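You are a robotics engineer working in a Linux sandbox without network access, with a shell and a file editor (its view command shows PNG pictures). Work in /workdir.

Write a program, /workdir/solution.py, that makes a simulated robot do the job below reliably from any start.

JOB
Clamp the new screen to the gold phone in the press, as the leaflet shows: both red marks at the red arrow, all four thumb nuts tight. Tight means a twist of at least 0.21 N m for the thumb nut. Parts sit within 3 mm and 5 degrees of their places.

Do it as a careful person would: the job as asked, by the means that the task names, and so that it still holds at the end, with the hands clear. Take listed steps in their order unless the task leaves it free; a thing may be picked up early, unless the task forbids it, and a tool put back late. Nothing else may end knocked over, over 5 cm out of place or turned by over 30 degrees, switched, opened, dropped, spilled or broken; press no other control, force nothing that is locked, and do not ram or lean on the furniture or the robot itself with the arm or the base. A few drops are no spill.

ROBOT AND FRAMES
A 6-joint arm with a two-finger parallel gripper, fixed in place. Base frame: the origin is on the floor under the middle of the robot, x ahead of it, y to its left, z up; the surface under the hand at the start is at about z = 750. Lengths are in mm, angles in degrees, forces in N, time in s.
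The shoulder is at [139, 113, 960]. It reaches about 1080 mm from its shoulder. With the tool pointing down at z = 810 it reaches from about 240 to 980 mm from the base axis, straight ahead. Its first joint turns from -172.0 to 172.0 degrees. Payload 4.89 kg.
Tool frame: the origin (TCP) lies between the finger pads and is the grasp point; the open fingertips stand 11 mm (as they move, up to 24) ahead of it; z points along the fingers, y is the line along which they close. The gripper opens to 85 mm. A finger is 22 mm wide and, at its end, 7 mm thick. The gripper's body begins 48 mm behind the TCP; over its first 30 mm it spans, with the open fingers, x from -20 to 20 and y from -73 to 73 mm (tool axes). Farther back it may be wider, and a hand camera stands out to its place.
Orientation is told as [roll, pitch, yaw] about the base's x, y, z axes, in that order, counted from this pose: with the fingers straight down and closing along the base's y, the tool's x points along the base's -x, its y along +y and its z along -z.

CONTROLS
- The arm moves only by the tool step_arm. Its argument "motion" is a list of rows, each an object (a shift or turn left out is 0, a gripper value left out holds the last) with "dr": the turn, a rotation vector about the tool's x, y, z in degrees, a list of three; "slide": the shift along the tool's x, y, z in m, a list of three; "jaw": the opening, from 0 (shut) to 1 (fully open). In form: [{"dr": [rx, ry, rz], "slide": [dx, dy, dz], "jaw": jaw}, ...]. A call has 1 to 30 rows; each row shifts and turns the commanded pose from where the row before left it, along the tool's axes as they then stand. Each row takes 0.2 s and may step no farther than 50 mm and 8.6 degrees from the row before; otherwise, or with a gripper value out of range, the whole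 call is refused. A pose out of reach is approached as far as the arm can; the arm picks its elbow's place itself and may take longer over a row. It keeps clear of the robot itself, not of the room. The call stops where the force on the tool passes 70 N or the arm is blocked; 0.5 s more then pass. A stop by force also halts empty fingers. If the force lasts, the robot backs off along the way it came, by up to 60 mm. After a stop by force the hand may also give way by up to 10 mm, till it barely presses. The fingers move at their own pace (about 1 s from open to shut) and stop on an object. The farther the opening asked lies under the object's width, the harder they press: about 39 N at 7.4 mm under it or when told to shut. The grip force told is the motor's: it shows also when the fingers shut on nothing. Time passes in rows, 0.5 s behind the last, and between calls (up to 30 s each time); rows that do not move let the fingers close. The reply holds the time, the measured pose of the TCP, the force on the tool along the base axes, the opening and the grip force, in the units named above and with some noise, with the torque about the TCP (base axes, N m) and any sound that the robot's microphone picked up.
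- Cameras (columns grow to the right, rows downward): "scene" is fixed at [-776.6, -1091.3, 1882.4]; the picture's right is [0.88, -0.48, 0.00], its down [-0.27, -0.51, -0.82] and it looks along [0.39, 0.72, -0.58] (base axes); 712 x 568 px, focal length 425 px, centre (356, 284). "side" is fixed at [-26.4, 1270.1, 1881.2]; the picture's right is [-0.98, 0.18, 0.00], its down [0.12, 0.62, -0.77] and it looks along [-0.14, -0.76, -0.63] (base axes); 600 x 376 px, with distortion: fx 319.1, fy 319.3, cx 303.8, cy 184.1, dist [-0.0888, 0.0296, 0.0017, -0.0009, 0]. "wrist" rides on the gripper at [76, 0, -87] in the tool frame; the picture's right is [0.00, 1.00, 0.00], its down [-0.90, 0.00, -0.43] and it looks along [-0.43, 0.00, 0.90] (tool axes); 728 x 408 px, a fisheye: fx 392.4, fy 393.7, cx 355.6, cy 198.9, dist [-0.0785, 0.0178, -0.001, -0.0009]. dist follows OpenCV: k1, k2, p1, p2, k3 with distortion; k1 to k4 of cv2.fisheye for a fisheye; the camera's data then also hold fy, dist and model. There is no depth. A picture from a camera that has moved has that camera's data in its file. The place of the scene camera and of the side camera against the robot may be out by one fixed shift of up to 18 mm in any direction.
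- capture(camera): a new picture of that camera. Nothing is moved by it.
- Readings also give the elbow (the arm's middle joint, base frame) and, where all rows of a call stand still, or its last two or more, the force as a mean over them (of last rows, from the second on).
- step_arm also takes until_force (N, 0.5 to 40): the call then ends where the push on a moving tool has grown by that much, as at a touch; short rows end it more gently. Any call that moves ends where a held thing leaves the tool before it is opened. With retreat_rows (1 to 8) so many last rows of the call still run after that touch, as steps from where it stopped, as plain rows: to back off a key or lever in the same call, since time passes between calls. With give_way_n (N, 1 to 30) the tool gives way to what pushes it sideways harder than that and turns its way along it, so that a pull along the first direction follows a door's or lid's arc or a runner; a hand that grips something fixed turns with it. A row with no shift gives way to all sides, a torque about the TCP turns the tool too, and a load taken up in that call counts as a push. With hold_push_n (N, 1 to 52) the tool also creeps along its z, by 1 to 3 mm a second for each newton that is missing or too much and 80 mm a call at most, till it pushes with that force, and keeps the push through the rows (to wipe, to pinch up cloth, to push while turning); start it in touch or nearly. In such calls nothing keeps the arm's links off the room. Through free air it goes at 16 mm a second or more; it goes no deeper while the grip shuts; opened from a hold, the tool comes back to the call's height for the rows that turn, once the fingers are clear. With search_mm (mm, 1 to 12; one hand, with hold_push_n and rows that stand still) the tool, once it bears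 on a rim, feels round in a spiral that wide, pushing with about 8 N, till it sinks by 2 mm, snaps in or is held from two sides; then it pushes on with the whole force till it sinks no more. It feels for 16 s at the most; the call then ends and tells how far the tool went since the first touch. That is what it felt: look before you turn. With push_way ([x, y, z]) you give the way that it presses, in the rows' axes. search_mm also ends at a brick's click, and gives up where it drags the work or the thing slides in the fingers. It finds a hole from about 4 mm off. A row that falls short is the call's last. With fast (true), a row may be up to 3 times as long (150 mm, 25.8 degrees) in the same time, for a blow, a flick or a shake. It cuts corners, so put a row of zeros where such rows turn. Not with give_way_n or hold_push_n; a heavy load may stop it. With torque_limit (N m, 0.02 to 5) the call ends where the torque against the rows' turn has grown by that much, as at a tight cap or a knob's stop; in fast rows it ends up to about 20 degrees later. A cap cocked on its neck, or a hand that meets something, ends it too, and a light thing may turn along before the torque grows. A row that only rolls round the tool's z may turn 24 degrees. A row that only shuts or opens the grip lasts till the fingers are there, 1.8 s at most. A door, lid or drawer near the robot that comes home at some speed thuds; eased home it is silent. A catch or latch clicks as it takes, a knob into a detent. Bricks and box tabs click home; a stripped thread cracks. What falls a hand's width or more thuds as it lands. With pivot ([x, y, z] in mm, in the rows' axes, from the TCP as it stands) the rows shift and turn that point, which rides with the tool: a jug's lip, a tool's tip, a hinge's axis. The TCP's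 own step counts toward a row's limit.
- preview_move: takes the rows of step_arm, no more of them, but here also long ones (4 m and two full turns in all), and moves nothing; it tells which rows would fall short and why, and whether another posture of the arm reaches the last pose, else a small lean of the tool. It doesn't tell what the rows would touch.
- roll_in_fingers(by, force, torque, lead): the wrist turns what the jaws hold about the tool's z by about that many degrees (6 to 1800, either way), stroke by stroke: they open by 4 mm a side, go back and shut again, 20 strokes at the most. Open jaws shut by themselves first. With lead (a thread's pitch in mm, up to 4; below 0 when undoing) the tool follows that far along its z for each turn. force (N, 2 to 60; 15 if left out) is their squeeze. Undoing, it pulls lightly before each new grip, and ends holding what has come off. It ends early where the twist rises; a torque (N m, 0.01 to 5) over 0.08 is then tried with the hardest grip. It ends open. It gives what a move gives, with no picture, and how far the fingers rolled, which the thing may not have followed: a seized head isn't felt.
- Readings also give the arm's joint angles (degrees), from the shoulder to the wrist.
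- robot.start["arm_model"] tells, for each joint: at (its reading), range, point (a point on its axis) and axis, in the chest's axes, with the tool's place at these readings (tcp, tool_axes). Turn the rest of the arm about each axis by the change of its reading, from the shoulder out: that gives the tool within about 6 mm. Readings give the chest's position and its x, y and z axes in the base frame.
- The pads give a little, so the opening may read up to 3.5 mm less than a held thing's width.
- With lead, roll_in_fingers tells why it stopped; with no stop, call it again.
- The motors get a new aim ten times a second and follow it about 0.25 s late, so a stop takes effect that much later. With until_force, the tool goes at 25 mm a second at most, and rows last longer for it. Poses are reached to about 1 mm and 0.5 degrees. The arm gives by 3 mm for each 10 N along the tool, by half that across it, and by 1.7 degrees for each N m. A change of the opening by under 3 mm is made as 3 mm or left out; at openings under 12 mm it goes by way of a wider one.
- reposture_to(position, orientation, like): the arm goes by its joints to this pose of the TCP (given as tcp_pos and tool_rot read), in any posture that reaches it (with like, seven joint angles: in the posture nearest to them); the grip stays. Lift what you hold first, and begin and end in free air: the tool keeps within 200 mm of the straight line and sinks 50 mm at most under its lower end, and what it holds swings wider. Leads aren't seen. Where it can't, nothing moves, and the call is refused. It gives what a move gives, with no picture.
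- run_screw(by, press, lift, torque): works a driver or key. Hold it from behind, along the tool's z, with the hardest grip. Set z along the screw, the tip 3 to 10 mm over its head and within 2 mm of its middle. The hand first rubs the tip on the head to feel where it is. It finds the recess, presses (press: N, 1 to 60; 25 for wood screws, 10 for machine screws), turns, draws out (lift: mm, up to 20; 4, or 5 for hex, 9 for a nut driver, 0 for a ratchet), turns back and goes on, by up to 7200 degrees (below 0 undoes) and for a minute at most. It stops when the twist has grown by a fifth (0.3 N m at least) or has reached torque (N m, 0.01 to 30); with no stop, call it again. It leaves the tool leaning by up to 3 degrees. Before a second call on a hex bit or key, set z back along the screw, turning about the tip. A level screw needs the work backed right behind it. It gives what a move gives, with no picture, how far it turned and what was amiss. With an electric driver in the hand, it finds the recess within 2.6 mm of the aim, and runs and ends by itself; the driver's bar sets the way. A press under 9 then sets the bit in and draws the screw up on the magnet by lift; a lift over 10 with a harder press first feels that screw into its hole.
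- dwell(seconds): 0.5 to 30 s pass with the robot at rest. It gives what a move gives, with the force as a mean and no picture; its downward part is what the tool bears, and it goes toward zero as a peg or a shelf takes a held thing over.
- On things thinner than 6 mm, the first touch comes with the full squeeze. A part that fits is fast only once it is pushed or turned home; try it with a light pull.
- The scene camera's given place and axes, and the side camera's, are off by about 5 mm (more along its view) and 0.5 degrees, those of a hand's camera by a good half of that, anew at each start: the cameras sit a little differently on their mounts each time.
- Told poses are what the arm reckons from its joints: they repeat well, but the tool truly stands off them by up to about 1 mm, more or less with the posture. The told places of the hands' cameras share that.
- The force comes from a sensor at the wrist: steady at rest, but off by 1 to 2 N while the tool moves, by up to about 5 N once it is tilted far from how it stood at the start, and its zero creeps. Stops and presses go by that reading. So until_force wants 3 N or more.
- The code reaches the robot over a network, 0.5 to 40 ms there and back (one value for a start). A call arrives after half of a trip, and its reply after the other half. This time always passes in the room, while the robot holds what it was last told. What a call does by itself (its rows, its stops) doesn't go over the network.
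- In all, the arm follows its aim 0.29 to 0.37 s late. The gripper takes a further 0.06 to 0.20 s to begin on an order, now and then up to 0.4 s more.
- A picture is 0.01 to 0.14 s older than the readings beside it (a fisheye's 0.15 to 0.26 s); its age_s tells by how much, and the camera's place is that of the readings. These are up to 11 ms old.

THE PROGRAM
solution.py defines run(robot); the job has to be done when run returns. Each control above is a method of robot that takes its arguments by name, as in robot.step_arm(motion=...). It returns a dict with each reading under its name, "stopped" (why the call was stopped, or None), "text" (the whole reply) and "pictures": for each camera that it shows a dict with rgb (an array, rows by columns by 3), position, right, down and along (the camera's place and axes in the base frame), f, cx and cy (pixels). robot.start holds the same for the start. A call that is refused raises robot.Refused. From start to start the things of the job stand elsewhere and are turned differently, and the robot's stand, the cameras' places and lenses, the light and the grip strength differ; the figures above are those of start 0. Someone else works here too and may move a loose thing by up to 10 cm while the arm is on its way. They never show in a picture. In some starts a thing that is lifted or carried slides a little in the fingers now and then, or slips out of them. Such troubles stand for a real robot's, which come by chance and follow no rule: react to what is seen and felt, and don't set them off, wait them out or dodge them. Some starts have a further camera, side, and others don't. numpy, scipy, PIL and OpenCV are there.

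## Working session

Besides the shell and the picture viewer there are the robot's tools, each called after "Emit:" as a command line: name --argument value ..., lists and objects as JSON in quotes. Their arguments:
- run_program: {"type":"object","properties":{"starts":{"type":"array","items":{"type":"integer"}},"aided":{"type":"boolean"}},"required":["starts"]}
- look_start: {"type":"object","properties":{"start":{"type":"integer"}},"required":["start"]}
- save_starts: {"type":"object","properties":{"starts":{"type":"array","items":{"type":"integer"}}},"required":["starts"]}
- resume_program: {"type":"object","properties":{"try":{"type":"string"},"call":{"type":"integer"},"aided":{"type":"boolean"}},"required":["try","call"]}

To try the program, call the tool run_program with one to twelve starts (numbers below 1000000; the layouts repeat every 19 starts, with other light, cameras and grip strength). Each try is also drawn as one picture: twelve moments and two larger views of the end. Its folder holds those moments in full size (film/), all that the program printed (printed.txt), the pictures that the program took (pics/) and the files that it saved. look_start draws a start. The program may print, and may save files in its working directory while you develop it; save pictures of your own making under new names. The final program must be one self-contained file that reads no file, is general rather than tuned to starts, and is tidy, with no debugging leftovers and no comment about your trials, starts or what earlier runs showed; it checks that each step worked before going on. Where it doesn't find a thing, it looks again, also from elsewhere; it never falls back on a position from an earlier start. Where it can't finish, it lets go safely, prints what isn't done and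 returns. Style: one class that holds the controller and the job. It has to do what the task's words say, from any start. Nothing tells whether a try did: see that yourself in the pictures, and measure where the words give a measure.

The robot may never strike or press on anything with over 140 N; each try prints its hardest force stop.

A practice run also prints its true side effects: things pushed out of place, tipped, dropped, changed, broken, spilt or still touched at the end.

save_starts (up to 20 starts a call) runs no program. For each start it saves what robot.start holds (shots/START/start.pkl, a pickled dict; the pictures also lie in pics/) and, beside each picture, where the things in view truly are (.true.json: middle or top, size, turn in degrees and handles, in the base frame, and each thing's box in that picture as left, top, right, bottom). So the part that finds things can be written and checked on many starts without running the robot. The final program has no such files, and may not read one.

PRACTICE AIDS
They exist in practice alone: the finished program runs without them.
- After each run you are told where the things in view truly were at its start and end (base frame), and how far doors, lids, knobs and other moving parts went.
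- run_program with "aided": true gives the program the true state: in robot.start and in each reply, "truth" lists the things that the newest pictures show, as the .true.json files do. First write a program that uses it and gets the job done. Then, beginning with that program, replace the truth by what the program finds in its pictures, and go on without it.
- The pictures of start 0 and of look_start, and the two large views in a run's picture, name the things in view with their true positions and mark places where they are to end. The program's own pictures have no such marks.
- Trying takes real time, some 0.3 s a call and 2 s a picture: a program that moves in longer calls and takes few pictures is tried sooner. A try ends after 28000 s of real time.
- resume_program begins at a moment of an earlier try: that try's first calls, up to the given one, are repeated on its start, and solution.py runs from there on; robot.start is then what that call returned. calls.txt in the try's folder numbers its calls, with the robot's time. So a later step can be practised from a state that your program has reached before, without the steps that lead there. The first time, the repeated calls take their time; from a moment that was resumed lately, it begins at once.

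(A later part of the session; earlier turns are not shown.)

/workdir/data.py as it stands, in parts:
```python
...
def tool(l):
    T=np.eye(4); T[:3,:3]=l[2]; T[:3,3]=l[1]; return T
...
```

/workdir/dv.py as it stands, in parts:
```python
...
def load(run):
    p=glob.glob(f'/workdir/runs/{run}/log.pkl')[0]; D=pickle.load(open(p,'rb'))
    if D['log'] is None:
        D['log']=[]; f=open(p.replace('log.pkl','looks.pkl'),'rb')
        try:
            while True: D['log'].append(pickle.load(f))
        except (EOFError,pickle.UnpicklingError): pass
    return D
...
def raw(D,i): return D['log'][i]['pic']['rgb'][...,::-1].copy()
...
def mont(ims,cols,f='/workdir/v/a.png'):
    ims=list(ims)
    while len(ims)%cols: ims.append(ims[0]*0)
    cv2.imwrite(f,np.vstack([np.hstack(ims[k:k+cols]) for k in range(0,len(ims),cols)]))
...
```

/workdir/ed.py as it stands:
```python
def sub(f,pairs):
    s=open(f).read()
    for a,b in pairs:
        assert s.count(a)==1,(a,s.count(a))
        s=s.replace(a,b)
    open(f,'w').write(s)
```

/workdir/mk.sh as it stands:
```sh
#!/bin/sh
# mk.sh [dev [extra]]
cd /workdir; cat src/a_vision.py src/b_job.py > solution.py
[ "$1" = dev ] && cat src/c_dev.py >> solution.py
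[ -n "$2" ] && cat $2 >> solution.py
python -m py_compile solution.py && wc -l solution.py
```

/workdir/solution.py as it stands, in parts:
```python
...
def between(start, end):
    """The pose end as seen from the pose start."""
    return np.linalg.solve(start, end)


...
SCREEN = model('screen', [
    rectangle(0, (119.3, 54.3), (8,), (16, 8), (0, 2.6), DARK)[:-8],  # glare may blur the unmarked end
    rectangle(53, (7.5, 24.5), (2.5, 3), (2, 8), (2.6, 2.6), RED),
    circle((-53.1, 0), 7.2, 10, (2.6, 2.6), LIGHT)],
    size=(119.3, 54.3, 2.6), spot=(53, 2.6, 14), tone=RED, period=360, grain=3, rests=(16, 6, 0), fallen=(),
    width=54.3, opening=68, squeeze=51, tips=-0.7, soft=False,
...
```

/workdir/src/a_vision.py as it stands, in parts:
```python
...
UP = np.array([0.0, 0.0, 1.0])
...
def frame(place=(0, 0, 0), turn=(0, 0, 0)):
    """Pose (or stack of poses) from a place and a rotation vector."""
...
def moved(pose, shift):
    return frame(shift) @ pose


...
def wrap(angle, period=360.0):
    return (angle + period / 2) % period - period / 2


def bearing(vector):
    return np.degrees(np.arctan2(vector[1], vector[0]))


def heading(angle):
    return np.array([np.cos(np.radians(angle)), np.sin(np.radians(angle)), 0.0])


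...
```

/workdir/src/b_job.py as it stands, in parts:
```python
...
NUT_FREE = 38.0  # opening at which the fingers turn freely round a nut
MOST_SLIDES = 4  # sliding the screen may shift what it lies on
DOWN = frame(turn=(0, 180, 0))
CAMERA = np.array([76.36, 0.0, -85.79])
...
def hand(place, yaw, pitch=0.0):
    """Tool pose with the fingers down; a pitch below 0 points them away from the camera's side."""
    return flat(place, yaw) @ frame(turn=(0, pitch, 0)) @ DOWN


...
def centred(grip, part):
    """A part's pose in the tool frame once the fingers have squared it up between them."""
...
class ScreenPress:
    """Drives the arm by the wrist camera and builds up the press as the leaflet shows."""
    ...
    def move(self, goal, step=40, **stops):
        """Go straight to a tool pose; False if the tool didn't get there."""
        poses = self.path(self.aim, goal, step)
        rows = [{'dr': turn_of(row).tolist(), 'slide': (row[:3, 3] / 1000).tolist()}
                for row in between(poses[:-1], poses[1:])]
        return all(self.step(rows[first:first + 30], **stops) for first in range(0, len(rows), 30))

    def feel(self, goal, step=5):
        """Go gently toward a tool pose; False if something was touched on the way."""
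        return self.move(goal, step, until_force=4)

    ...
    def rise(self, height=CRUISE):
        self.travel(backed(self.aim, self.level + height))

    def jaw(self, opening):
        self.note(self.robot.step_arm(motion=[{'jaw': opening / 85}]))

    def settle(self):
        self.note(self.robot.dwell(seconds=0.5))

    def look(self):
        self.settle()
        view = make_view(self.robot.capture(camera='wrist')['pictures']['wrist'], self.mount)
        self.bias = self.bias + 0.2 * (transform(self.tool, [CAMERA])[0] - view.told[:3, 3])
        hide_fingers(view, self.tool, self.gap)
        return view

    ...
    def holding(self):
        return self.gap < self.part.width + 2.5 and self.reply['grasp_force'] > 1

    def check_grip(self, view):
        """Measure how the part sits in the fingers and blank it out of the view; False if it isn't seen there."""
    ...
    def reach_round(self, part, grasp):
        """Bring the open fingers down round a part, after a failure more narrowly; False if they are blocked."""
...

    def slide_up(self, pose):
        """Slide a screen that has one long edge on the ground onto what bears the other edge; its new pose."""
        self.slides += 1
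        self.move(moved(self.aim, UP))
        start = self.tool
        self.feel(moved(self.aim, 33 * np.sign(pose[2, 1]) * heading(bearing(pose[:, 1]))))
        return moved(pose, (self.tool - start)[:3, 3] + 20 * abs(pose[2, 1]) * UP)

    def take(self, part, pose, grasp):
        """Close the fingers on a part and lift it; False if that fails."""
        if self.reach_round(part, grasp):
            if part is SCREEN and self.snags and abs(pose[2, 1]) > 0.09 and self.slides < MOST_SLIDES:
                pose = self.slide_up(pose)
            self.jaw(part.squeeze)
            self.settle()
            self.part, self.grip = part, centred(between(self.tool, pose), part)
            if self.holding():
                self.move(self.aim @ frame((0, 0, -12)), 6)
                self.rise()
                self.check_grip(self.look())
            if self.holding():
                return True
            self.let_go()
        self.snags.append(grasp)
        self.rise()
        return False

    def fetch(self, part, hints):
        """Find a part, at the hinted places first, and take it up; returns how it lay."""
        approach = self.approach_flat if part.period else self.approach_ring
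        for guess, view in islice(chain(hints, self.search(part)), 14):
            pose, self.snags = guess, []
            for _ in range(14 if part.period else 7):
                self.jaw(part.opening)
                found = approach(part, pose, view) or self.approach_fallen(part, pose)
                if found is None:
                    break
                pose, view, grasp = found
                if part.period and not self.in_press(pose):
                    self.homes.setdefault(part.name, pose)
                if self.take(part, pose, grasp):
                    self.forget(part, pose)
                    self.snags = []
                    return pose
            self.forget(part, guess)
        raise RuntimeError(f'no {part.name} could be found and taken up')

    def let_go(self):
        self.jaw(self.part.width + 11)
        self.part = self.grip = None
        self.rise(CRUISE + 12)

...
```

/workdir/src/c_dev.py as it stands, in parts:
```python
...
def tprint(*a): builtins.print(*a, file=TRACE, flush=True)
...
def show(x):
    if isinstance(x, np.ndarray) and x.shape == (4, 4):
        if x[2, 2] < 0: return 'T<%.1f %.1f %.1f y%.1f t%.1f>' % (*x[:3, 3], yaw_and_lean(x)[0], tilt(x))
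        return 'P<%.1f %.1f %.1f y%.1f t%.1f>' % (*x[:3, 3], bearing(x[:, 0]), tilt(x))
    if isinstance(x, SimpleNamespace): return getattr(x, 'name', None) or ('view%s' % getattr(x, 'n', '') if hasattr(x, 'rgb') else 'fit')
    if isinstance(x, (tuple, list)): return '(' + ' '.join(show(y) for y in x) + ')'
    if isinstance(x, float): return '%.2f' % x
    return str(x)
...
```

```bash
cd /workdir && cat > x_tr.py <<'E'

_step2 = ScreenPress.step; _jaw2 = ScreenPress.jaw
def stt(self, tag):
    t = [t for t in self.reply.get('truth') or [] if t['name'] == 'new screen']; r = self.reply
    if t and self.tool[2, 3] < 800: t = t[0]; tprint('@', tag, show(self.tool), 'F', r['wrist_force'], 'gap', self.gap, r['grasp_force'], t['centre'][:2], t['foot_top_z'], 'y', round(wrap(t['yaw'] + 90)), 't', t['tilt'], (r['stopped'] or '')[:50])
def step2(self, rows, **k):
    r = _step2(self, rows, **k); stt(self, 'step'); return r
def jaw2(self, o):
    _jaw2(self, o); stt(self, 'jaw')
ScreenPress.step, ScreenPress.jaw = step2, jaw2
_take2 = ScreenPress.take; NT = [0]
def take2(self, *a):
    NT[0] += 1
    if NT[0] > MAXT: raise RuntimeError('enough')
    return _take2(self, *a)
ScreenPress.take = take2
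MAXT = 3
E
cat x_res.py x_tr.py > x_both.py; ./mk.sh dev x_both.py; python - <<'E'
from dv import *
ims=[]
for r,idx in (('069_start4',(5,7)),('070_start8',(5,7))):
    D=load(r)
    for i in idx:
        im=raw(D,i); cv2.putText(im,f'{r} {i}',(5,18),0,.6,(255,0,255),2); ims.append(im)
mont(ims,2)
E
```

```text
1537 solution.py
```

Emit:
resume_program --try "066_start4" --call 110 --aided true

```text
start 4: the program ran to its end; ended at 263 s after 82 calls; force stops 0; side effects: none; picture: runs/071_start4/film.png
truly, at the start (base frame, mm): press base middle [593.0, -291.0, 781.0], turned -81.0 degrees; gold phone body middle [525.0, -168.0, 770.0], turned -89.0 degrees; new screen middle [524.0, -78.0, 767.0], turned -89.0 degrees; orange foam pad middle [650.0, -121.0, 770.0], turned 1.0 degrees; blue pressure plate middle [584.0, -433.0, 764.0], turned -90.0 degrees; yellow buffer middle [374.0, -451.0, 756.0], turned -44.0 degrees; yellow buffer middle [382.0, -295.0, 756.0], turned 141.0 degrees; yellow buffer middle [406.0, -357.0, 756.0], turned -171.0 degrees; yellow buffer middle [453.0, -370.0, 756.0], turned 124.0 degrees; thumb nut middle [461.0, -541.0, 763.0], turned -23.0 degrees; thumb nut middle [501.0, -590.0, 763.0], turned -90.0 degrees; thumb nut middle [611.0, -612.0, 763.0], turned 90.0 degrees; thumb nut middle [770.0, -605.0, 757.0], turned -175.0 degrees; ribbed plywood board middle [572.0, -122.0, 758.0], turned -89.0 degrees; pink cloth middle [445.0, 108.0, 772.0], its own corners [[403.0, 208.0, 751.0], [405.0, 122.0, 751.0], [507.0, 8.0, 751.0], [511.0, 138.0, 751.0]], 24% lying open
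truly, at the end (base frame, mm): press base middle [593.0, -291.0, 781.0], turned -81.0 degrees; gold phone body middle [593.0, -291.0, 770.0], turned -80.0 degrees; new screen middle [593.0, -291.0, 774.0], turned -80.0 degrees; orange foam pad middle [650.0, -120.0, 770.0], turned 1.0 degrees; blue pressure plate middle [584.0, -433.0, 764.0], turned -90.0 degrees; yellow buffer middle [374.0, -451.0, 756.0], turned -44.0 degrees; yellow buffer middle [382.0, -295.0, 756.0], turned 141.0 degrees; yellow buffer middle [406.0, -357.0, 756.0], turned -171.0 degrees; yellow buffer middle [453.0, -370.0, 756.0], turned 124.0 degrees; thumb nut middle [461.0, -541.0, 763.0], turned -23.0 degrees; thumb nut middle [501.0, -590.0, 763.0], turned -90.0 degrees; thumb nut middle [611.0, -612.0, 763.0], turned 90.0 degrees; thumb nut middle [770.0, -605.0, 757.0], turned -175.0 degrees; ribbed plywood board middle [572.0, -121.0, 758.0], turned -89.0 degrees; press leaflet middle [827.0, -358.0, 883.0], turned -92.0 degrees; plywood peg board middle [529.0, -563.0, 755.0], turned -90.0 degrees
Not done: phone, screen, foam pad, pressure plate, buffers, thumb nuts, tightening.
END t=262 real=97 cpu=15 mem=158
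```

```bash
cd /workdir && grep -E '^@' runs/071_start4/trace.txt | sed -e 's/\.0\([],]\)/\1/g' | head -20 | cut -c1-190
```

```text
@ step T<540.8 -113.7 774.7 y5.5 t0.4> F [-0.5, 0, 0.5] gap 68.0 0.0 [542, -113] [756, 772] y 6 t 14 
@ jaw T<540.2 -113.4 778.9 y5.5 t0.6> F [-1.9, 2.8, 8.8] gap 49.6 9.2 [542, -113] [756, 773] y 5 t 16 
@ step T<540.2 -114.1 779.3 y5.5 t0.4> F [-0.6, -0.6, 1.3] gap 51.6 0.2 [543, -115] [756, 771] y 5 t 13 stopped in row 1: the held thing left the tool; th
@ step T<517.4 -118.3 774.3 y5.0 t0.0> F [-0.5, 0.8, 1.6] gap 61.6 0.0 [543, -115] [756, 770] y 5 t 13 stopped in row 11: the force on the tool changed b
@ step T<517.3 -118.3 775.3 y5.0 t0.1> F [-0.2, 0.3, 0.5] gap 61.6 0.0 [543, -115] [756, 771] y 5 t 13 
@ step T<514.7 -85.7 776.3 y5.0 t0.1> F [-0.6, -1.2, 1] gap 61.6 0.4 [543, -91] [756, 783] y 1 t 28 
@ jaw T<514.9 -86.3 777.7 y5.5 t0.5> F [-0.3, -0.9, 6.2] gap 51.1 1.6 [543, -88] [755, 789] y 1 t 35 
@ step T<514.1 -85.2 787.3 y5.5 t0.1> F [-0.8, 0.2, 0.8] gap 50.9 0.0 [542, -87] [763, 773] y 1 t 8 
@ step T<540.9 -88.0 783.1 y1.0 t0.1> F [-1, 0.3, 1] gap 61.6 0.0 [542, -86] [766, 769] y 1 t 0 
@ jaw T<540.9 -88.0 783.2 y1.0 t0.1> F [-0.9, 0.2, 1.3] gap 54.4 18.0 [542, -87] [766, 769] y 1 t 0 
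@ step T<541.1 -87.8 794.9 y1.0 t0.1> F [-0.9, -0.3, -1] gap 54.4 17.1 [542, -87] [778, 780] y 1 t 0 
@ step T<591.7 -292.5 795.0 y9.4 t0.7> F [-0.8, 0.3, 1.4] gap 54.4 17.5 [593, -291] [777, 781] y 9 t 1 stopped in row 6: the force on the tool changed by
@ jaw T<591.7 -292.5 795.0 y9.4 t0.7> F [-0.7, 0.4, 0.9] gap 65.5 0.1 [593, -291] [773, 776] y 10 t 0 
```

View /workdir/v/a.png

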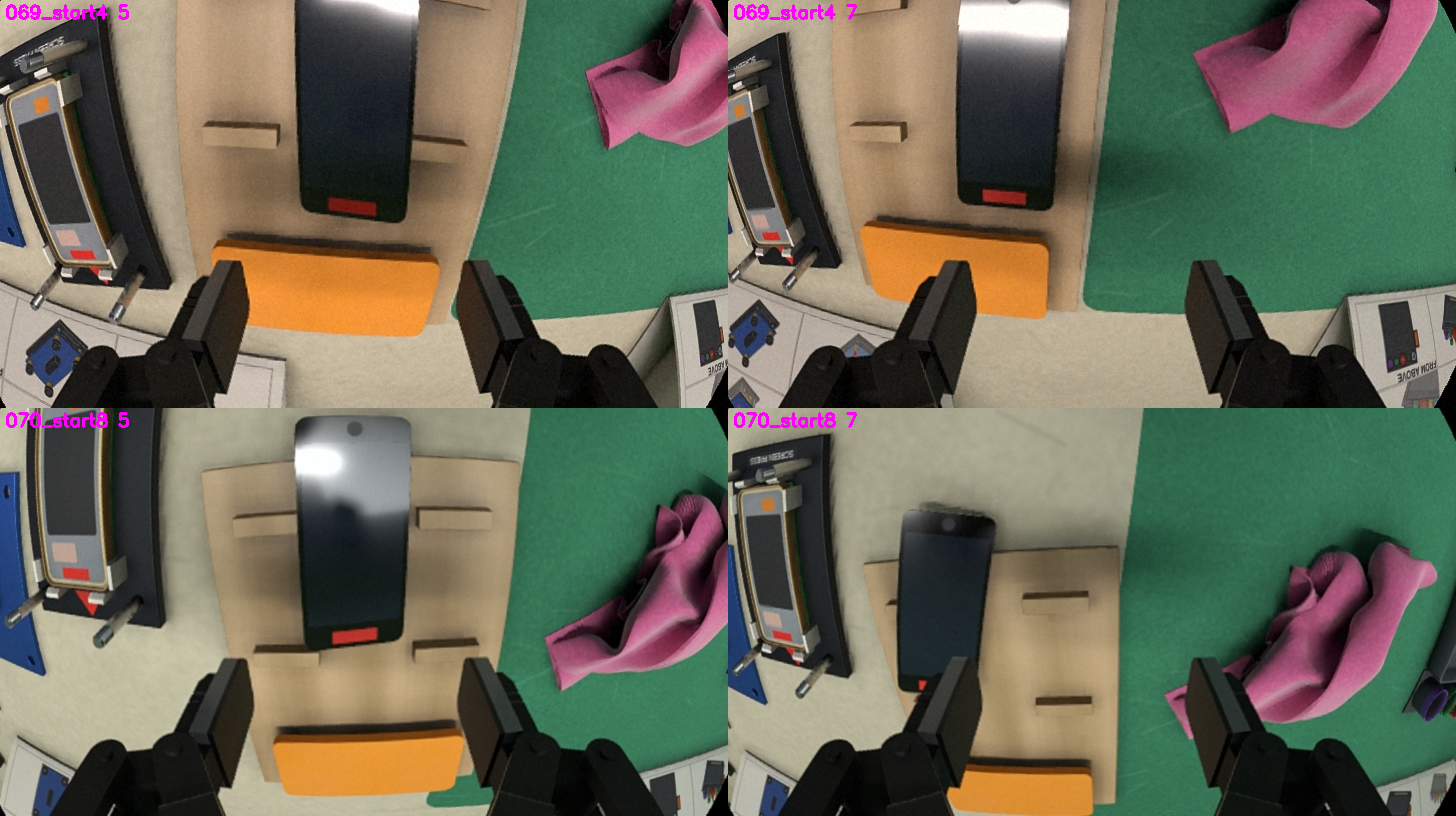

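```bash
cd /workdir && cat > x_g.py <<'E'

def scr(self):
    t = [t for t in self.reply['truth'] if t['name'] == 'new screen'][0]
    return t
def st(self, tag):
    t = scr(self); r = self.reply
    tprint('   ', tag, 'z%.1f' % self.tool[2, 3], 'F', r['wrist_force'], 'gap', self.gap, r['grasp_force'], t['centre'][:2], t['foot_top_z'], 't', t['tilt'], (r['stopped'] or '')[:50])
def build(self):
    self.settle(); self.aim = self.tool; self.look()
    for target in (54.2, 53.8, 53.4, 53.0, 52.6, 52.2):
        t = scr(self); yaw = wrap(t['yaw'] + 90)
        tprint('VARIANT', target)
        self.jaw(54.3 + 7)
        grasp = hand((*t['centre'][:2], 772), yaw) @ frame((4, 0, 0))
        self.move(moved(grasp, 20 * UP)); self.feel(grasp); self.move(moved(self.aim, 2 * UP)); self.jaw(57.5); self.feel(moved(self.aim, -4 * UP), 1); self.move(moved(self.aim, 0.7 * UP)); st(self, 'down')
        z = self.aim
        self.jaw(target); self.settle(); st(self, 'shut')
        self.move(moved(self.aim, 15 * UP), 3); st(self, 'up15')
        self.move(moved(z, 1 * UP), 3); self.jaw(62); self.move(moved(self.aim, 25 * UP))
ScreenPress.build = build
ScreenPress.withdraw = lambda self: None
ScreenPress.feel = lambda self, goal, step=5: self.move(goal, step, until_force=4)
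E
./mk.sh dev x_g.py
```

```text
1528 solution.py
```

Emit:
resume_program --try "066_start4" --call 128 --aided true

```text
start 4: the program ran to its end; ended at 279 s after 81 calls; force stops 0; side effects: none; picture: runs/072_start4/film.png
truly, at the start (base frame, mm): press base middle [593.0, -291.0, 781.0], turned -81.0 degrees; gold phone body middle [525.0, -168.0, 770.0], turned -89.0 degrees; new screen middle [524.0, -78.0, 767.0], turned -89.0 degrees; orange foam pad middle [650.0, -121.0, 770.0], turned 1.0 degrees; blue pressure plate middle [584.0, -433.0, 764.0], turned -90.0 degrees; yellow buffer middle [374.0, -451.0, 756.0], turned -44.0 degrees; yellow buffer middle [382.0, -295.0, 756.0], turned 141.0 degrees; yellow buffer middle [406.0, -357.0, 756.0], turned -171.0 degrees; yellow buffer middle [453.0, -370.0, 756.0], turned 124.0 degrees; thumb nut middle [461.0, -541.0, 763.0], turned -23.0 degrees; thumb nut middle [501.0, -590.0, 763.0], turned -90.0 degrees; thumb nut middle [611.0, -612.0, 763.0], turned 90.0 degrees; thumb nut middle [770.0, -605.0, 757.0], turned -175.0 degrees; ribbed plywood board middle [572.0, -122.0, 758.0], turned -89.0 degrees; pink cloth middle [445.0, 108.0, 772.0], its own corners [[403.0, 208.0, 751.0], [405.0, 122.0, 751.0], [507.0, 8.0, 751.0], [511.0, 138.0, 751.0]], 24% lying open
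truly, at the end (base frame, mm): press base middle [593.0, -291.0, 781.0], turned -81.0 degrees; gold phone body middle [593.0, -292.0, 770.0], turned -80.0 degrees; new screen middle [542.0, -111.0, 764.0], turned -86.0 degrees; orange foam pad middle [650.0, -121.0, 770.0], turned 1.0 degrees; blue pressure plate middle [584.0, -433.0, 764.0], turned -90.0 degrees; yellow buffer middle [382.0, -295.0, 756.0], turned 141.0 degrees; thumb nut middle [461.0, -541.0, 763.0], turned -23.0 degrees; thumb nut middle [501.0, -590.0, 763.0], turned -90.0 degrees; thumb nut middle [611.0, -612.0, 763.0], turned 90.0 degrees; thumb nut middle [770.0, -605.0, 757.0], turned -175.0 degrees; ribbed plywood board middle [572.0, -122.0, 758.0], turned -89.0 degrees; pink cloth middle [445.0, 108.0, 772.0], its own corners [[403.0, 208.0, 751.0], [405.0, 122.0, 751.0], [507.0, 8.0, 751.0], [511.0, 138.0, 751.0]], 24% lying open; press leaflet middle [827.0, -358.0, 883.0], turned -92.0 degrees
Not done: phone, screen, foam pad, pressure plate, buffers, thumb nuts, tightening.
END t=279 real=78 cpu=1 mem=109
```

```bash
cd /workdir && grep -E '^VARIANT|^    (down|mid|back|shut|up3|up15|end)' runs/072_start4/trace.txt | sed -e 's/\.0\([],]\)/\1/g' | cut -c1-160
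```

```text
VARIANT 54.2
    down z775.1 F [-1, 0.5, 1.1] gap 58.0 0.0 [542, -113] [756, 771] t 14 
    shut z776.4 F [-0.9, -0.1, 0.6] gap 54.8 0.2 [542, -113] [756, 772] t 14 
    up15 z790.6 F [-0.8, 0.5, -0.4] gap 54.8 0.1 [542, -113] [756, 772] t 14 
VARIANT 53.8
    down z775.1 F [-0.6, -0.1, 1.1] gap 58.0 0.0 [542, -113] [756, 771] t 14 
    shut z776.2 F [-0.3, -0.3, 1.4] gap 54.0 0.6 [542, -112] [756, 772] t 14 
    up15 z791.3 F [-0.3, -0.1, 0.3] gap 54.0 0.1 [542, -112] [756, 772] t 14 
VARIANT 53.4
    down z776.1 F [-0.8, -0.2, 0.2] gap 58.0 0.0 [542, -113] [756, 772] t 14 
    shut z776.6 F [-1, -0.2, 2] gap 54.0 0.2 [542, -112] [756, 772] t 14 
    up15 z790.9 F [-0.7, -0.1, 0.4] gap 54.0 0.1 [542, -112] [756, 772] t 14 
VARIANT 53.0
    down z776.3 F [-0.7, 0.1, 0.8] gap 58.0 0.0 [542, -112] [756, 772] t 14 
    shut z776.4 F [-0.9, 0, 1] gap 53.5 1.0 [542, -111] [756, 772] t 14 
    up15 z791.0 F [-0.6, 0.5, 0.1] gap 53.2 0.0 [542, -112] [756, 772] t 14 
VARIANT 52.6
    down z776.0 F [0.5, -0.7, 1] gap 58.0 0.0 [542, -112] [756, 772] t 14 
    shut z776.1 F [0.2, -0.5, 1.1] gap 53.2 0.0 [542, -111] [756, 772] t 15 
    up15 z790.6 F [-0.5, 0, -0.7] gap 53.2 0.0 [542, -111] [756, 772] t 15 
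VARIANT 52.2
    down z776.2 F [-0.5, 0, 0.6] gap 57.1 0.1 [542, -112] [756, 772] t 14 
    shut z777.0 F [-0.1, -0.9, 2.6] gap 52.8 0.9 [542, -111] [756, 772] t 15 
    up15 z790.5 F [-0.2, 0, -0.1] gap 52.4 0.1 [542, -111] [756, 772] t 15 
```

```bash
cd /workdir && cat > e3.py <<'E'
from ed import sub
sub('src/b_job.py',[
("""        start = self.tool
        self.feel(moved(self.aim, 33 * np.sign(pose[2, 1]) * heading(bearing(pose[:, 1]))))
""","""        start, way = self.tool, np.sign(pose[2, 1]) * heading(bearing(pose[:, 1]))
        self.feel(moved(self.aim, 35 * way))
        self.move(moved(self.aim, -4 * way))  # frees the low edge, so that it tips up
"""),
])
E
python e3.py; sed -i 's/^MAXT = 3/MAXT = 8/' x_tr.py; cat x_res.py x_tr.py > x_both.py; ./mk.sh dev x_both.py
```

```text
1538 solution.py
```

Emit:
resume_program --try "066_start0" --call 111 --aided true

```text
start 0: the program ran to its end; ended at 270 s after 89 calls; force stops 0; side effects: none; picture: runs/073_start0/film.png
truly, at the start (base frame, mm): press base middle [605.0, -148.0, 781.0], turned -82.0 degrees; gold phone body middle [557.0, -7.0, 770.0], turned -85.0 degrees; new screen middle [549.0, 83.0, 767.0], turned -85.0 degrees; orange foam pad middle [677.0, 48.0, 770.0], turned 5.0 degrees; blue pressure plate middle [595.0, -302.0, 764.0], turned -90.0 degrees; yellow buffer middle [615.0, -394.0, 762.0], turned -26.0 degrees; yellow buffer middle [427.0, -110.0, 756.0], turned 132.0 degrees; yellow buffer middle [408.0, -249.0, 756.0], turned 0.0 degrees; thumb nut middle [511.0, -421.0, 763.0], turned 89.0 degrees; thumb nut middle [573.0, -454.0, 763.0], turned -90.0 degrees; thumb nut middle [630.0, -454.0, 763.0], turned -90.0 degrees; thumb nut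 middle [833.0, -491.0, 757.0], turned -172.0 degrees; ribbed plywood board middle [600.0, 42.0, 758.0], turned -85.0 degrees; plywood peg board middle [601.0, -427.0, 755.0], turned -90.0 degrees
truly, at the end (base frame, mm): press base middle [605.0, -148.0, 781.0], turned -82.0 degrees; gold phone body middle [605.0, -148.0, 770.0], turned -82.0 degrees; new screen middle [605.0, -148.0, 774.0], turned -82.0 degrees; orange foam pad middle [679.0, 46.0, 770.0], turned 5.0 degrees; blue pressure plate middle [595.0, -302.0, 764.0], turned -90.0 degrees; yellow buffer middle [740.0, -394.0, 756.0], turned -109.0 degrees; yellow buffer middle [615.0, -394.0, 762.0], turned -26.0 degrees; yellow buffer middle [427.0, -110.0, 756.0], turned 132.0 degrees; yellow buffer middle [408.0, -249.0, 756.0], turned 0.0 degrees; thumb nut middle [511.0, -421.0, 763.0], turned 89.0 degrees; thumb nut middle [573.0, -454.0, 763.0], turned -90.0 degrees; thumb nut middle [630.0, -454.0, 763.0], turned -90.0 degrees; thumb nut middle [833.0, -491.0, 757.0], turned -172.0 degrees; ribbed plywood board middle [602.0, 38.0, 758.0], turned -85.0 degrees; press leaflet middle [886.0, -220.0, 883.0], turned -92.0 degrees; plywood peg board middle [601.0, -427.0, 755.0], turned -90.0 degrees
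Not done: phone, screen, foam pad, pressure plate, buffers, thumb nuts, tightening.
END t=270 real=115 cpu=15 mem=157
```

Emit:
resume_program --try "066_start9" --call 193 --aided true

```text
start 9: the program ran to its end; ended at 374 s after 84 calls; force stops 0; side effects: none; picture: runs/074_start9/film.png
truly, at the start (base frame, mm): press base middle [342.0, 575.0, 781.0], turned -1.0 degrees; gold phone body middle [205.0, 464.0, 770.0], turned -2.0 degrees; new screen middle [115.0, 466.0, 767.0], turned -2.0 degrees; orange foam pad middle [163.0, 590.0, 770.0], turned 88.0 degrees; blue pressure plate middle [479.0, 554.0, 764.0], turned -3.0 degrees; yellow buffer middle [635.0, 535.0, 762.0], turned 132.0 degrees; yellow buffer middle [597.0, 497.0, 762.0], turned -44.0 degrees; yellow buffer middle [444.0, 402.0, 756.0], turned -95.0 degrees; yellow buffer middle [518.0, 309.0, 756.0], turned -170.0 degrees; thumb nut middle [715.0, 418.0, 757.0], turned 119.0 degrees; thumb nut middle [659.0, 489.0, 763.0], turned -105.0 degrees; thumb nut middle [641.0, 577.0, 763.0], turned 1.0 degrees; thumb nut middle [534.0, 689.0, 757.0], turned 86.0 degrees; ribbed plywood board middle [161.0, 512.0, 758.0], turned -2.0 degrees; pink cloth middle [-58.0, 445.0, 772.0], its own corners [[-158.0, 403.0, 751.0], [-72.0, 405.0, 751.0], [42.0, 507.0, 751.0], [-87.0, 511.0, 751.0]], 24% lying open; press leaflet middle [386.0, 846.0, 883.0], turned -4.0 degrees
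truly, at the end (base frame, mm): press base middle [342.0, 575.0, 781.0], turned -1.0 degrees; gold phone body middle [342.0, 576.0, 770.0], turned -1.0 degrees; new screen middle [343.0, 576.0, 774.0], turned -1.0 degrees; orange foam pad middle [164.0, 591.0, 770.0], turned 87.0 degrees; blue pressure plate middle [479.0, 554.0, 764.0], turned -3.0 degrees; yellow buffer middle [635.0, 535.0, 762.0], turned 132.0 degrees; yellow buffer middle [597.0, 497.0, 762.0], turned -44.0 degrees; yellow buffer middle [444.0, 402.0, 756.0], turned -95.0 degrees; yellow buffer middle [518.0, 309.0, 756.0], turned -170.0 degrees; thumb nut middle [715.0, 418.0, 757.0], turned 119.0 degrees; thumb nut middle [659.0, 489.0, 763.0], turned -105.0 degrees; thumb nut middle [641.0, 577.0, 763.0], turned 1.0 degrees; thumb nut middle [534.0, 689.0, 757.0], turned 86.0 degrees; ribbed plywood board middle [161.0, 512.0, 758.0], turned -2.0 degrees; press leaflet middle [386.0, 846.0, 883.0], turned -4.0 degrees; plywood peg board middle [614.0, 548.0, 755.0], turned 1.0 degrees
Not done: phone, screen, foam pad, pressure plate, buffers, thumb nuts, tightening.
END t=374 real=108 cpu=20 mem=157
```

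Emit:
resume_program --try "066_start5" --call 482 --aided true

```text
start 5: the program ran to its end; ended at 835 s after 89 calls; force stops 0; side effects: none; picture: runs/075_start5/film.png
truly, at the start (base frame, mm): press base middle [565.0, -179.0, 781.0], turned 91.0 degrees; gold phone body middle [565.0, -45.0, 770.0], turned -99.0 degrees; new screen middle [578.0, 44.0, 767.0], turned -99.0 degrees; orange foam pad middle [695.0, -20.0, 770.0], turned -9.0 degrees; blue pressure plate middle [647.0, -354.0, 764.0], turned -91.0 degrees; yellow buffer middle [456.0, -310.0, 756.0], turned -169.0 degrees; yellow buffer middle [515.0, -366.0, 756.0], turned 75.0 degrees; yellow buffer middle [706.0, -145.0, 756.0], turned 92.0 degrees; yellow buffer middle [444.0, -477.0, 756.0], turned -78.0 degrees; thumb nut middle [378.0, -341.0, 757.0], turned -117.0 degrees; thumb nut middle [587.0, -447.0, 764.0], turned 108.0 degrees; thumb nut middle [630.0, -504.0, 763.0], turned -90.0 degrees; thumb nut middle [659.0, -456.0, 763.0], turned 12.0 degrees; ribbed plywood board middle [618.0, -8.0, 758.0], turned -99.0 degrees; pink cloth middle [495.0, 208.0, 772.0], its own corners [[453.0, 308.0, 751.0], [455.0, 222.0, 751.0], [557.0, 108.0, 751.0], [561.0, 238.0, 751.0]], 24% lying open
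truly, at the end (base frame, mm): press base middle [565.0, -179.0, 781.0], turned 91.0 degrees; gold phone body middle [565.0, -178.0, 770.0], turned 91.0 degrees; new screen middle [566.0, -179.0, 775.0], turned 91.0 degrees; orange foam pad middle [699.0, -20.0, 770.0], turned -10.0 degrees; blue pressure plate middle [647.0, -354.0, 764.0], turned -91.0 degrees; yellow buffer middle [456.0, -310.0, 756.0], turned -169.0 degrees; yellow buffer middle [515.0, -366.0, 756.0], turned 75.0 degrees; yellow buffer middle [706.0, -145.0, 756.0], turned 92.0 degrees; yellow buffer middle [444.0, -477.0, 756.0], turned -78.0 degrees; thumb nut middle [378.0, -341.0, 757.0], turned -117.0 degrees; thumb nut middle [587.0, -447.0, 764.0], turned 108.0 degrees; thumb nut middle [630.0, -504.0, 763.0], turned -90.0 degrees; thumb nut middle [659.0, -456.0, 763.0], turned 12.0 degrees; ribbed plywood board middle [621.0, -6.0, 758.0], turned -100.0 degrees; press leaflet middle [871.0, -339.0, 883.0], turned -95.0 degrees; plywood peg board middle [601.0, -477.0, 755.0], turned -90.0 degrees
Not done: phone, screen, foam pad, pressure plate, buffers, thumb nuts, tightening.
END t=835 real=110 cpu=20 mem=157
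```

```bash
cd /workdir && for r in 073_start0 074_start9 075_start5; do echo == $r; grep -E '^@|RESULT|take |Error' runs/$r/trace.txt | sed -e 's/^ *//' -e 's/\.0\([],]\)/\1/g' -e 's/ F \[[^]]*\]//' -e 's/stopped in row//' | head -22 | cut -c1-110; done
```

```text
== 073_start0
@ step T<562.2 39.8 775.2 y3.2 t0.1> gap 68.7 0.1 [562, 40] [756, 769] y 4 t 11 
@ jaw T<562.8 40.3 779.4 y3.6 t0.4> gap 48.9 6.8 [563, 39] [756, 770] y 5 t 12 
@ step T<562.6 39.3 787.1 y3.6 t0.4> gap 50.7 0.0 [563, 37] [756, 769] y 5 t 11  3: the held thing left the to
take  -> False 
@ step T<538.8 33.6 774.5 y4.7 t0.2> gap 62.1 0.0 [563, 37] [756, 769] y 5 t 11  12: the force on the tool cha
@ step T<538.5 33.7 775.6 y4.7 t0.2> gap 62.1 0.1 [563, 37] [756, 769] y 5 t 11 
@ step T<536.3 69.1 775.8 y4.7 t0.3> gap 62.1 0.8 [561, 65] [756, 782] y 5 t 26 
@ step T<536.0 65.1 775.0 y4.7 t0.2> gap 62.1 0.0 [561, 63] [759, 776] y 4 t 15 
@ jaw T<537.0 64.6 777.3 y4.7 t0.1> gap 48.0 3.8 [563, 68] [757, 787] y 5 t 29 
@ step T<536.9 64.9 787.0 y4.8 t0.1> gap 48.0 2.1 [563, 68] [766, 796] y 5 t 30 
take  -> True 
@ step T<527.8 80.4 785.8 y4.8 t0.0> gap 48.9 5.3 [553, 84] [768, 795] y 5 t 27  7: the force on the tool chan
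@ step T<527.7 79.6 783.3 y4.7 t0.1> gap 50.1 8.4 [553, 83] [767, 793] y 4 t 25  3: the force on the tool chan
@ jaw T<527.7 79.6 783.5 y4.2 t0.1> gap 66.0 0.0 [554, 83] [766, 769] y 5 t 0 
@ step T<555.1 82.0 784.5 y4.3 t0.4> gap 68.7 0.0 [554, 83] [766, 769] y 5 t 0 
@ jaw T<555.0 82.0 784.5 y4.3 t0.3> gap 54.3 18.3 [554, 83] [766, 769] y 4 t 0 
@ step T<554.9 82.0 796.4 y4.3 t0.4> gap 54.3 18.3 [554, 83] [778, 781] y 4 t 0 
take  -> True 
@ step T<607.3 -149.1 795.5 y7.7 t0.5> gap 54.3 18.0 [606, -149] [776, 780] y 8 t 1  6: the force on the tool 
@ jaw T<606.4 -148.8 795.4 y7.7 t0.5> gap 65.7 0.1 [605, -148] [773, 776] y 8 t 0 
RESULT P<-0.2 -0.0 22.5 y-0.2 t0.0>
== 074_start9
@ step T<152.9 495.7 783.3 y94.5 t0.7> gap 65.6 0.1 [153, 496] [756, 771] y 94 t 13  11: the force on the tool
take  -> False 
@ step T<153.9 471.4 774.2 y93.9 t0.0> gap 61.6 0.2 [153, 496] [756, 771] y 94 t 13  11: the force on the tool
@ step T<153.7 471.3 775.2 y93.9 t0.1> gap 61.6 0.1 [153, 496] [756, 771] y 94 t 13 
@ step T<118.5 468.6 775.9 y94.0 t0.2> gap 62.1 0.4 [131, 502] [756, 784] y 75 t 29 
@ step T<122.5 469.7 775.3 y93.9 t0.1> gap 61.6 0.1 [132, 502] [756, 782] y 74 t 24 
@ jaw T<122.8 469.8 776.5 y94.4 t0.1> gap 51.2 1.7 [129, 501] [755, 791] y 79 t 37 
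@ step T<122.8 469.3 787.2 y94.4 t0.1> gap 50.9 0.1 [130, 500] [762, 774] y 85 t 6 
take  -> False 
@ step T<129.4 507.3 783.9 y84.9 t4.7> gap 61.6 0.5 [130, 501] [766, 769] y 86 t 0  12: the force on the tool 
take  -> False 
@ step T<127.6 484.0 781.8 y86.0 t0.1> gap 61.6 0.1 [130, 501] [766, 769] y 86 t 0 
@ jaw T<127.6 483.9 781.9 y86.0 t0.1> gap 54.7 18.4 [129, 501] [766, 769] y 86 t 0 
@ step T<127.6 484.1 794.1 y86.0 t0.1> gap 54.7 17.9 [129, 501] [778, 781] y 86 t 0 
take  -> True 
@ step T<341.7 557.3 795.4 y89.5 t3.2> gap 54.4 17.6 [342, 575] [778, 782] y 89 t 0  5: the force on the tool 
@ jaw T<341.7 557.3 795.4 y89.5 t3.2> gap 65.6 0.1 [343, 576] [773, 776] y 89 t 0 
RESULT P<-0.5 -0.7 22.5 y-0.3 t0.0>
== 075_start5
@ step T<568.8 -33.6 782.3 y60.4 t0.4> gap 68.0 0.3 [569, -33] [756, 771] y -120 t 13  12: the force on the to
take  -> False 
@ step T<585.4 -5.1 774.1 y60.4 t0.4> gap 61.6 0.0 [569, -33] [756, 770] y -119 t 13  12: the force on the too
@ step T<585.3 -5.2 775.2 y60.4 t0.4> gap 61.6 0.0 [569, -34] [756, 771] y -119 t 13 
@ step T<554.7 12.1 776.0 y60.5 t0.4> gap 62.0 0.6 [547, -27] [756, 774] y -103 t 16  7: the force on the tool
@ step T<558.6 10.2 775.1 y60.4 t0.4> gap 62.0 0.3 [549, -28] [756, 773] y -104 t 13 
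@ jaw T<560.0 9.8 779.2 y60.6 t0.8> gap 51.6 0.3 [550, -29] [756, 774] y -109 t 17  1: the held thing left the
@ jaw T<560.0 9.8 778.4 y60.6 t0.7> gap 65.2 0.0 [550, -30] [756, 773] y -109 t 12 
take  -> False 
@ step T<550.6 -29.4 774.5 y71.5 t1.4> gap 61.2 0.0 [550, -30] [756, 773] y -109 t 12 
@ step T<550.6 -29.3 775.4 y71.5 t1.4> gap 61.2 0.0 [550, -30] [756, 773] y -109 t 12 
@ step T<517.8 -19.0 776.7 y71.5 t1.5> gap 61.6 1.6 [529, -26] [755, 796] y -100 t 45 
@ step T<520.8 -19.6 776.2 y71.5 t1.5> gap 61.2 0.2 [529, -26] [756, 793] y -100 t 41 
@ jaw T<521.3 -19.8 777.4 y71.5 t1.5> gap 51.6 1.4 [529, -25] [755, 801] y -100 t 54 
@ jaw T<521.3 -19.8 775.6 y71.5 t1.6> gap 65.6 0.1 [530, -26] [756, 788] y -101 t 33 
take  -> False 
@ step T<529.1 -25.1 783.6 y78.3 t0.1> gap 61.6 0.1 [529, -25] [766, 769] y -102 t 0 
@ jaw T<529.1 -25.1 783.8 y78.3 t0.1> gap 54.8 19.9 [529, -25] [766, 769] y -102 t 0 
@ step T<529.1 -24.9 795.0 y78.3 t0.1> gap 54.8 19.4 [529, -25] [777, 780] y -102 t 0 
take  -> True 
@ step T<567.1 -178.9 794.6 y1.1 t0.2> gap 54.8 18.8 [566, -179] [777, 780] y -179 t 0  5: the force on the to
@ jaw T<567.0 -178.9 794.6 y1.1 t0.2> gap 65.6 0.1 [566, -179] [773, 778] y -179 t 2 
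```

```bash
cd /workdir && python - <<'E'
s=open('src/b_job.py').read()
a=s.index('    def slide_up(self'); b=s.index('    def fetch(self')
new='''    def slide_up(self, pose):
        """With the fingers round a screen that has one long edge on the ground, slide it onto what bears the other."""
        self.slides += 1
        way = np.sign(pose[2, 1]) * heading(bearing(pose[:, 1]))
        self.move(moved(self.aim, UP))
        self.feel(moved(self.aim, np.clip(RIB_HEIGHT / abs(pose[2, 1]) - 15, 15, 35) * way))
        self.move(moved(self.aim, 12 * UP - 4 * way), 3)  # frees the low edge, so that it tips up

    def pinch(self, part, pose):
        """Close the fingers on a part and lift it; False if it doesn't come along."""
        self.jaw(part.squeeze)
        self.settle()
        self.part, self.grip = part, centred(between(self.tool, pose), part)
        if self.holding():
            self.move(self.aim @ frame((0, 0, -12)), 6)
            self.rise()
            self.check_grip(self.look())
        if not self.holding():
            self.let_go()
        return self.part is not None

    def take(self, part, pose, grasp):
        """Take up a part by a grasp; False if that fails, or if the part first had to be slid free."""
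        if self.reach_round(part, grasp):
            if part is SCREEN and self.snags and abs(pose[2, 1]) > 0.09 and self.slides < MOST_SLIDES:
                self.slide_up(pose)
            elif self.pinch(part, pose):
                return True
        self.snags.append(grasp)
        self.rise()
        return False

'''
s=s[:a]+new+s[b:]
s=s.replace("MOST_SLIDES = 4  # sliding the screen may shift what it lies on\n","RIB_HEIGHT = 10.0  # of the board that the flat parts lie on\nMOST_SLIDES = 5  # sliding the screen may shift that board\n")
open('src/b_job.py','w').write(s)
E
./mk.sh && awk 'length>120' solution.py; sed -i 's/^MAXT = 8/MAXT = 14/' x_tr.py; cat x_res.py x_tr.py > x_both.py; ./mk.sh dev x_both.py
```

```text
1421 solution.py
1543 solution.py
```

Emit:
resume_program --try "066_start8" --call 164 --aided true

```text
start 8: the program ran to its end; ended at 477 s after 152 calls; force stops 0; side effects: none; picture: runs/076_start8/film.png
truly, at the start (base frame, mm): press base middle [479.0, -233.0, 781.0], turned -90.0 degrees; gold phone body middle [540.0, -105.0, 770.0], turned -82.0 degrees; new screen middle [528.0, -16.0, 767.0], turned -82.0 degrees; orange foam pad middle [658.0, -43.0, 770.0], turned 8.0 degrees; blue pressure plate middle [549.0, -369.0, 764.0], turned -95.0 degrees; yellow buffer middle [419.0, -357.0, 756.0], turned 50.0 degrees; yellow buffer middle [759.0, -509.0, 756.0], turned 100.0 degrees; yellow buffer middle [429.0, -455.0, 756.0], turned 84.0 degrees; yellow buffer middle [372.0, -406.0, 756.0], turned 95.0 degrees; thumb nut middle [531.0, -543.0, 763.0], turned -87.0 degrees; thumb nut middle [588.0, -539.0, 763.0], turned -87.0 degrees; thumb nut middle [688.0, -493.0, 763.0], turned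 -129.0 degrees; thumb nut middle [837.0, -552.0, 757.0], turned -83.0 degrees; sim reader middle [561.0, -641.0, 765.0], turned -92.0 degrees; plywood peg board middle [614.0, -511.0, 755.0], turned -87.0 degrees
truly, at the end (base frame, mm): press base middle [479.0, -233.0, 781.0], turned -90.0 degrees; gold phone body middle [480.0, -233.0, 770.0], turned -90.0 degrees; new screen middle [480.0, -233.0, 774.0], turned -90.0 degrees; orange foam pad middle [660.0, -39.0, 770.0], turned 8.0 degrees; blue pressure plate middle [549.0, -369.0, 764.0], turned -95.0 degrees; yellow buffer middle [419.0, -357.0, 756.0], turned 50.0 degrees; yellow buffer middle [429.0, -455.0, 756.0], turned 84.0 degrees; yellow buffer middle [372.0, -406.0, 756.0], turned 95.0 degrees; thumb nut middle [531.0, -543.0, 763.0], turned -87.0 degrees; thumb nut middle [588.0, -539.0, 763.0], turned -87.0 degrees; thumb nut middle [688.0, -493.0, 763.0], turned -129.0 degrees; thumb nut middle [837.0, -552.0, 757.0], turned -83.0 degrees; ribbed plywood board middle [583.0, -49.0, 758.0], turned -82.0 degrees; plywood peg board middle [614.0, -511.0, 755.0], turned -87.0 degrees; press leaflet middle [888.0, -256.0, 883.0], turned -100.0 degrees; pink cloth middle [495.0, 158.0, 772.0], its own corners [[453.0, 258.0, 751.0], [455.0, 172.0, 751.0], [557.0, 58.0, 751.0], [561.0, 188.0, 751.0]], 24% lying open
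Not done: phone, screen, foam pad, pressure plate, buffers, thumb nuts, tightening.
END t=477 real=254 cpu=75 mem=281
```

```bash
cd /workdir && for r in 076_start8; do echo == $r; grep -E '^@|RESULT|take |Error|approach_flat.*None' runs/$r/trace.txt | sed -e 's/^ *//' -e 's/\.0\([],]\)/\1/g' -e 's/ F \[[^]]*\]//' -e 's/stopped in row//' | head -40 | cut -c1-100; done
```

```text
== 076_start8
@ step T<506.1 -70.6 781.7 y6.2 t0.2> gap 68.7 0.2 [506, -69] [756, 770] y 6 t 12  11: the force on 
take  -> False 
@ step T<530.6 -67.3 774.0 y5.7 t0.9> gap 62.1 0.3 [506, -69] [756, 769] y 6 t 12  11: the force on 
@ step T<530.4 -67.5 774.8 y5.7 t0.9> gap 62.1 0.1 [506, -69] [756, 770] y 6 t 12 
@ step T<533.0 -99.1 775.0 y5.7 t0.9> gap 62.1 1.0 [500, -89] [756, 778] y -14 t 22 
@ step T<533.4 -95.8 787.0 y5.7 t0.9> gap 62.1 0.1 [500, -89] [754, 779] y -12 t 14 
take  -> False 
approach_flat  -> None 
@ step T<497.9 -89.6 781.0 y-11.1 t4.3> gap 68.7 0.1 [500, -88] [754, 778] y -12 t 14  11: the force
@ jaw T<498.3 -90.2 784.6 y-10.8 t4.6> gap 51.9 2.1 [502, -83] [754, 778] y -12 t 14 
@ step T<497.7 -88.9 793.2 y-10.7 t4.4> gap 51.6 0.2 [502, -83] [754, 779] y -12 t 14 
take  -> False 
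@ step T<523.0 -88.5 784.3 y-11.3 t4.2> gap 61.5 0.4 [502, -83] [754, 778] y -12 t 14  12: the force
take  -> False 
@ step T<548.2 -92.4 779.2 y-11.1 t4.3> gap 61.5 0.0 [502, -83] [754, 778] y -12 t 14 
@ step T<548.2 -92.3 780.1 y-11.1 t4.3> gap 61.5 0.0 [502, -83] [754, 778] y -12 t 14 
@ step T<541.5 -123.1 780.2 y-11.1 t4.3> gap 61.5 0.0 [493, -81] [756, 777] y -49 t 8 
@ step T<541.8 -119.2 792.5 y-11.1 t4.3> gap 61.5 0.1 [493, -81] [750, 783] y -47 t 14 
take  -> False 
@ step T<513.0 -109.2 790.9 y-48.1 t14.4> gap 61.5 0.0 [493, -81] [750, 783] y -47 t 14 
@ step T<513.0 -109.5 791.8 y-48.1 t14.4> gap 61.5 0.1 [493, -81] [750, 783] y -47 t 14 
@ step T<539.4 -86.2 791.7 y-48.0 t14.3> gap 62.1 0.4 [503, -69] [756, 779] y -39 t 10 
take  -> False 
@ step T<501.1 -70.2 783.3 y-39.6 t0.2> gap 61.5 0.1 [503, -69] [766, 769] y -40 t 0 
@ jaw T<501.1 -70.2 783.5 y-39.6 t0.2> gap 54.3 20.0 [502, -70] [766, 769] y -40 t 0 
@ step T<501.0 -70.2 794.9 y-39.6 t0.2> gap 54.3 19.9 [502, -70] [777, 780] y -40 t 0 
take  -> True 
@ step T<478.3 -233.6 794.5 y-0.3 t0.1> gap 54.3 19.7 [480, -233] [777, 780] y 0 t 0  6: the force o
@ jaw T<478.3 -233.6 794.5 y-0.3 t0.2> gap 65.7 0.0 [480, -233] [773, 776] y 0 t 0 
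RESULT P<0.7 -0.0 22.5 y0.2 t0.0>
```

```bash
cd /workdir && cp src/a_vision.py src/a_vision_v9.py && cp src/b_job.py src/b_job_v9.py && ./mk.sh && awk 'length>120' solution.py; grep -nE 'tprint|truth|open\(' solution.py
```

```text
1421 solution.py
```

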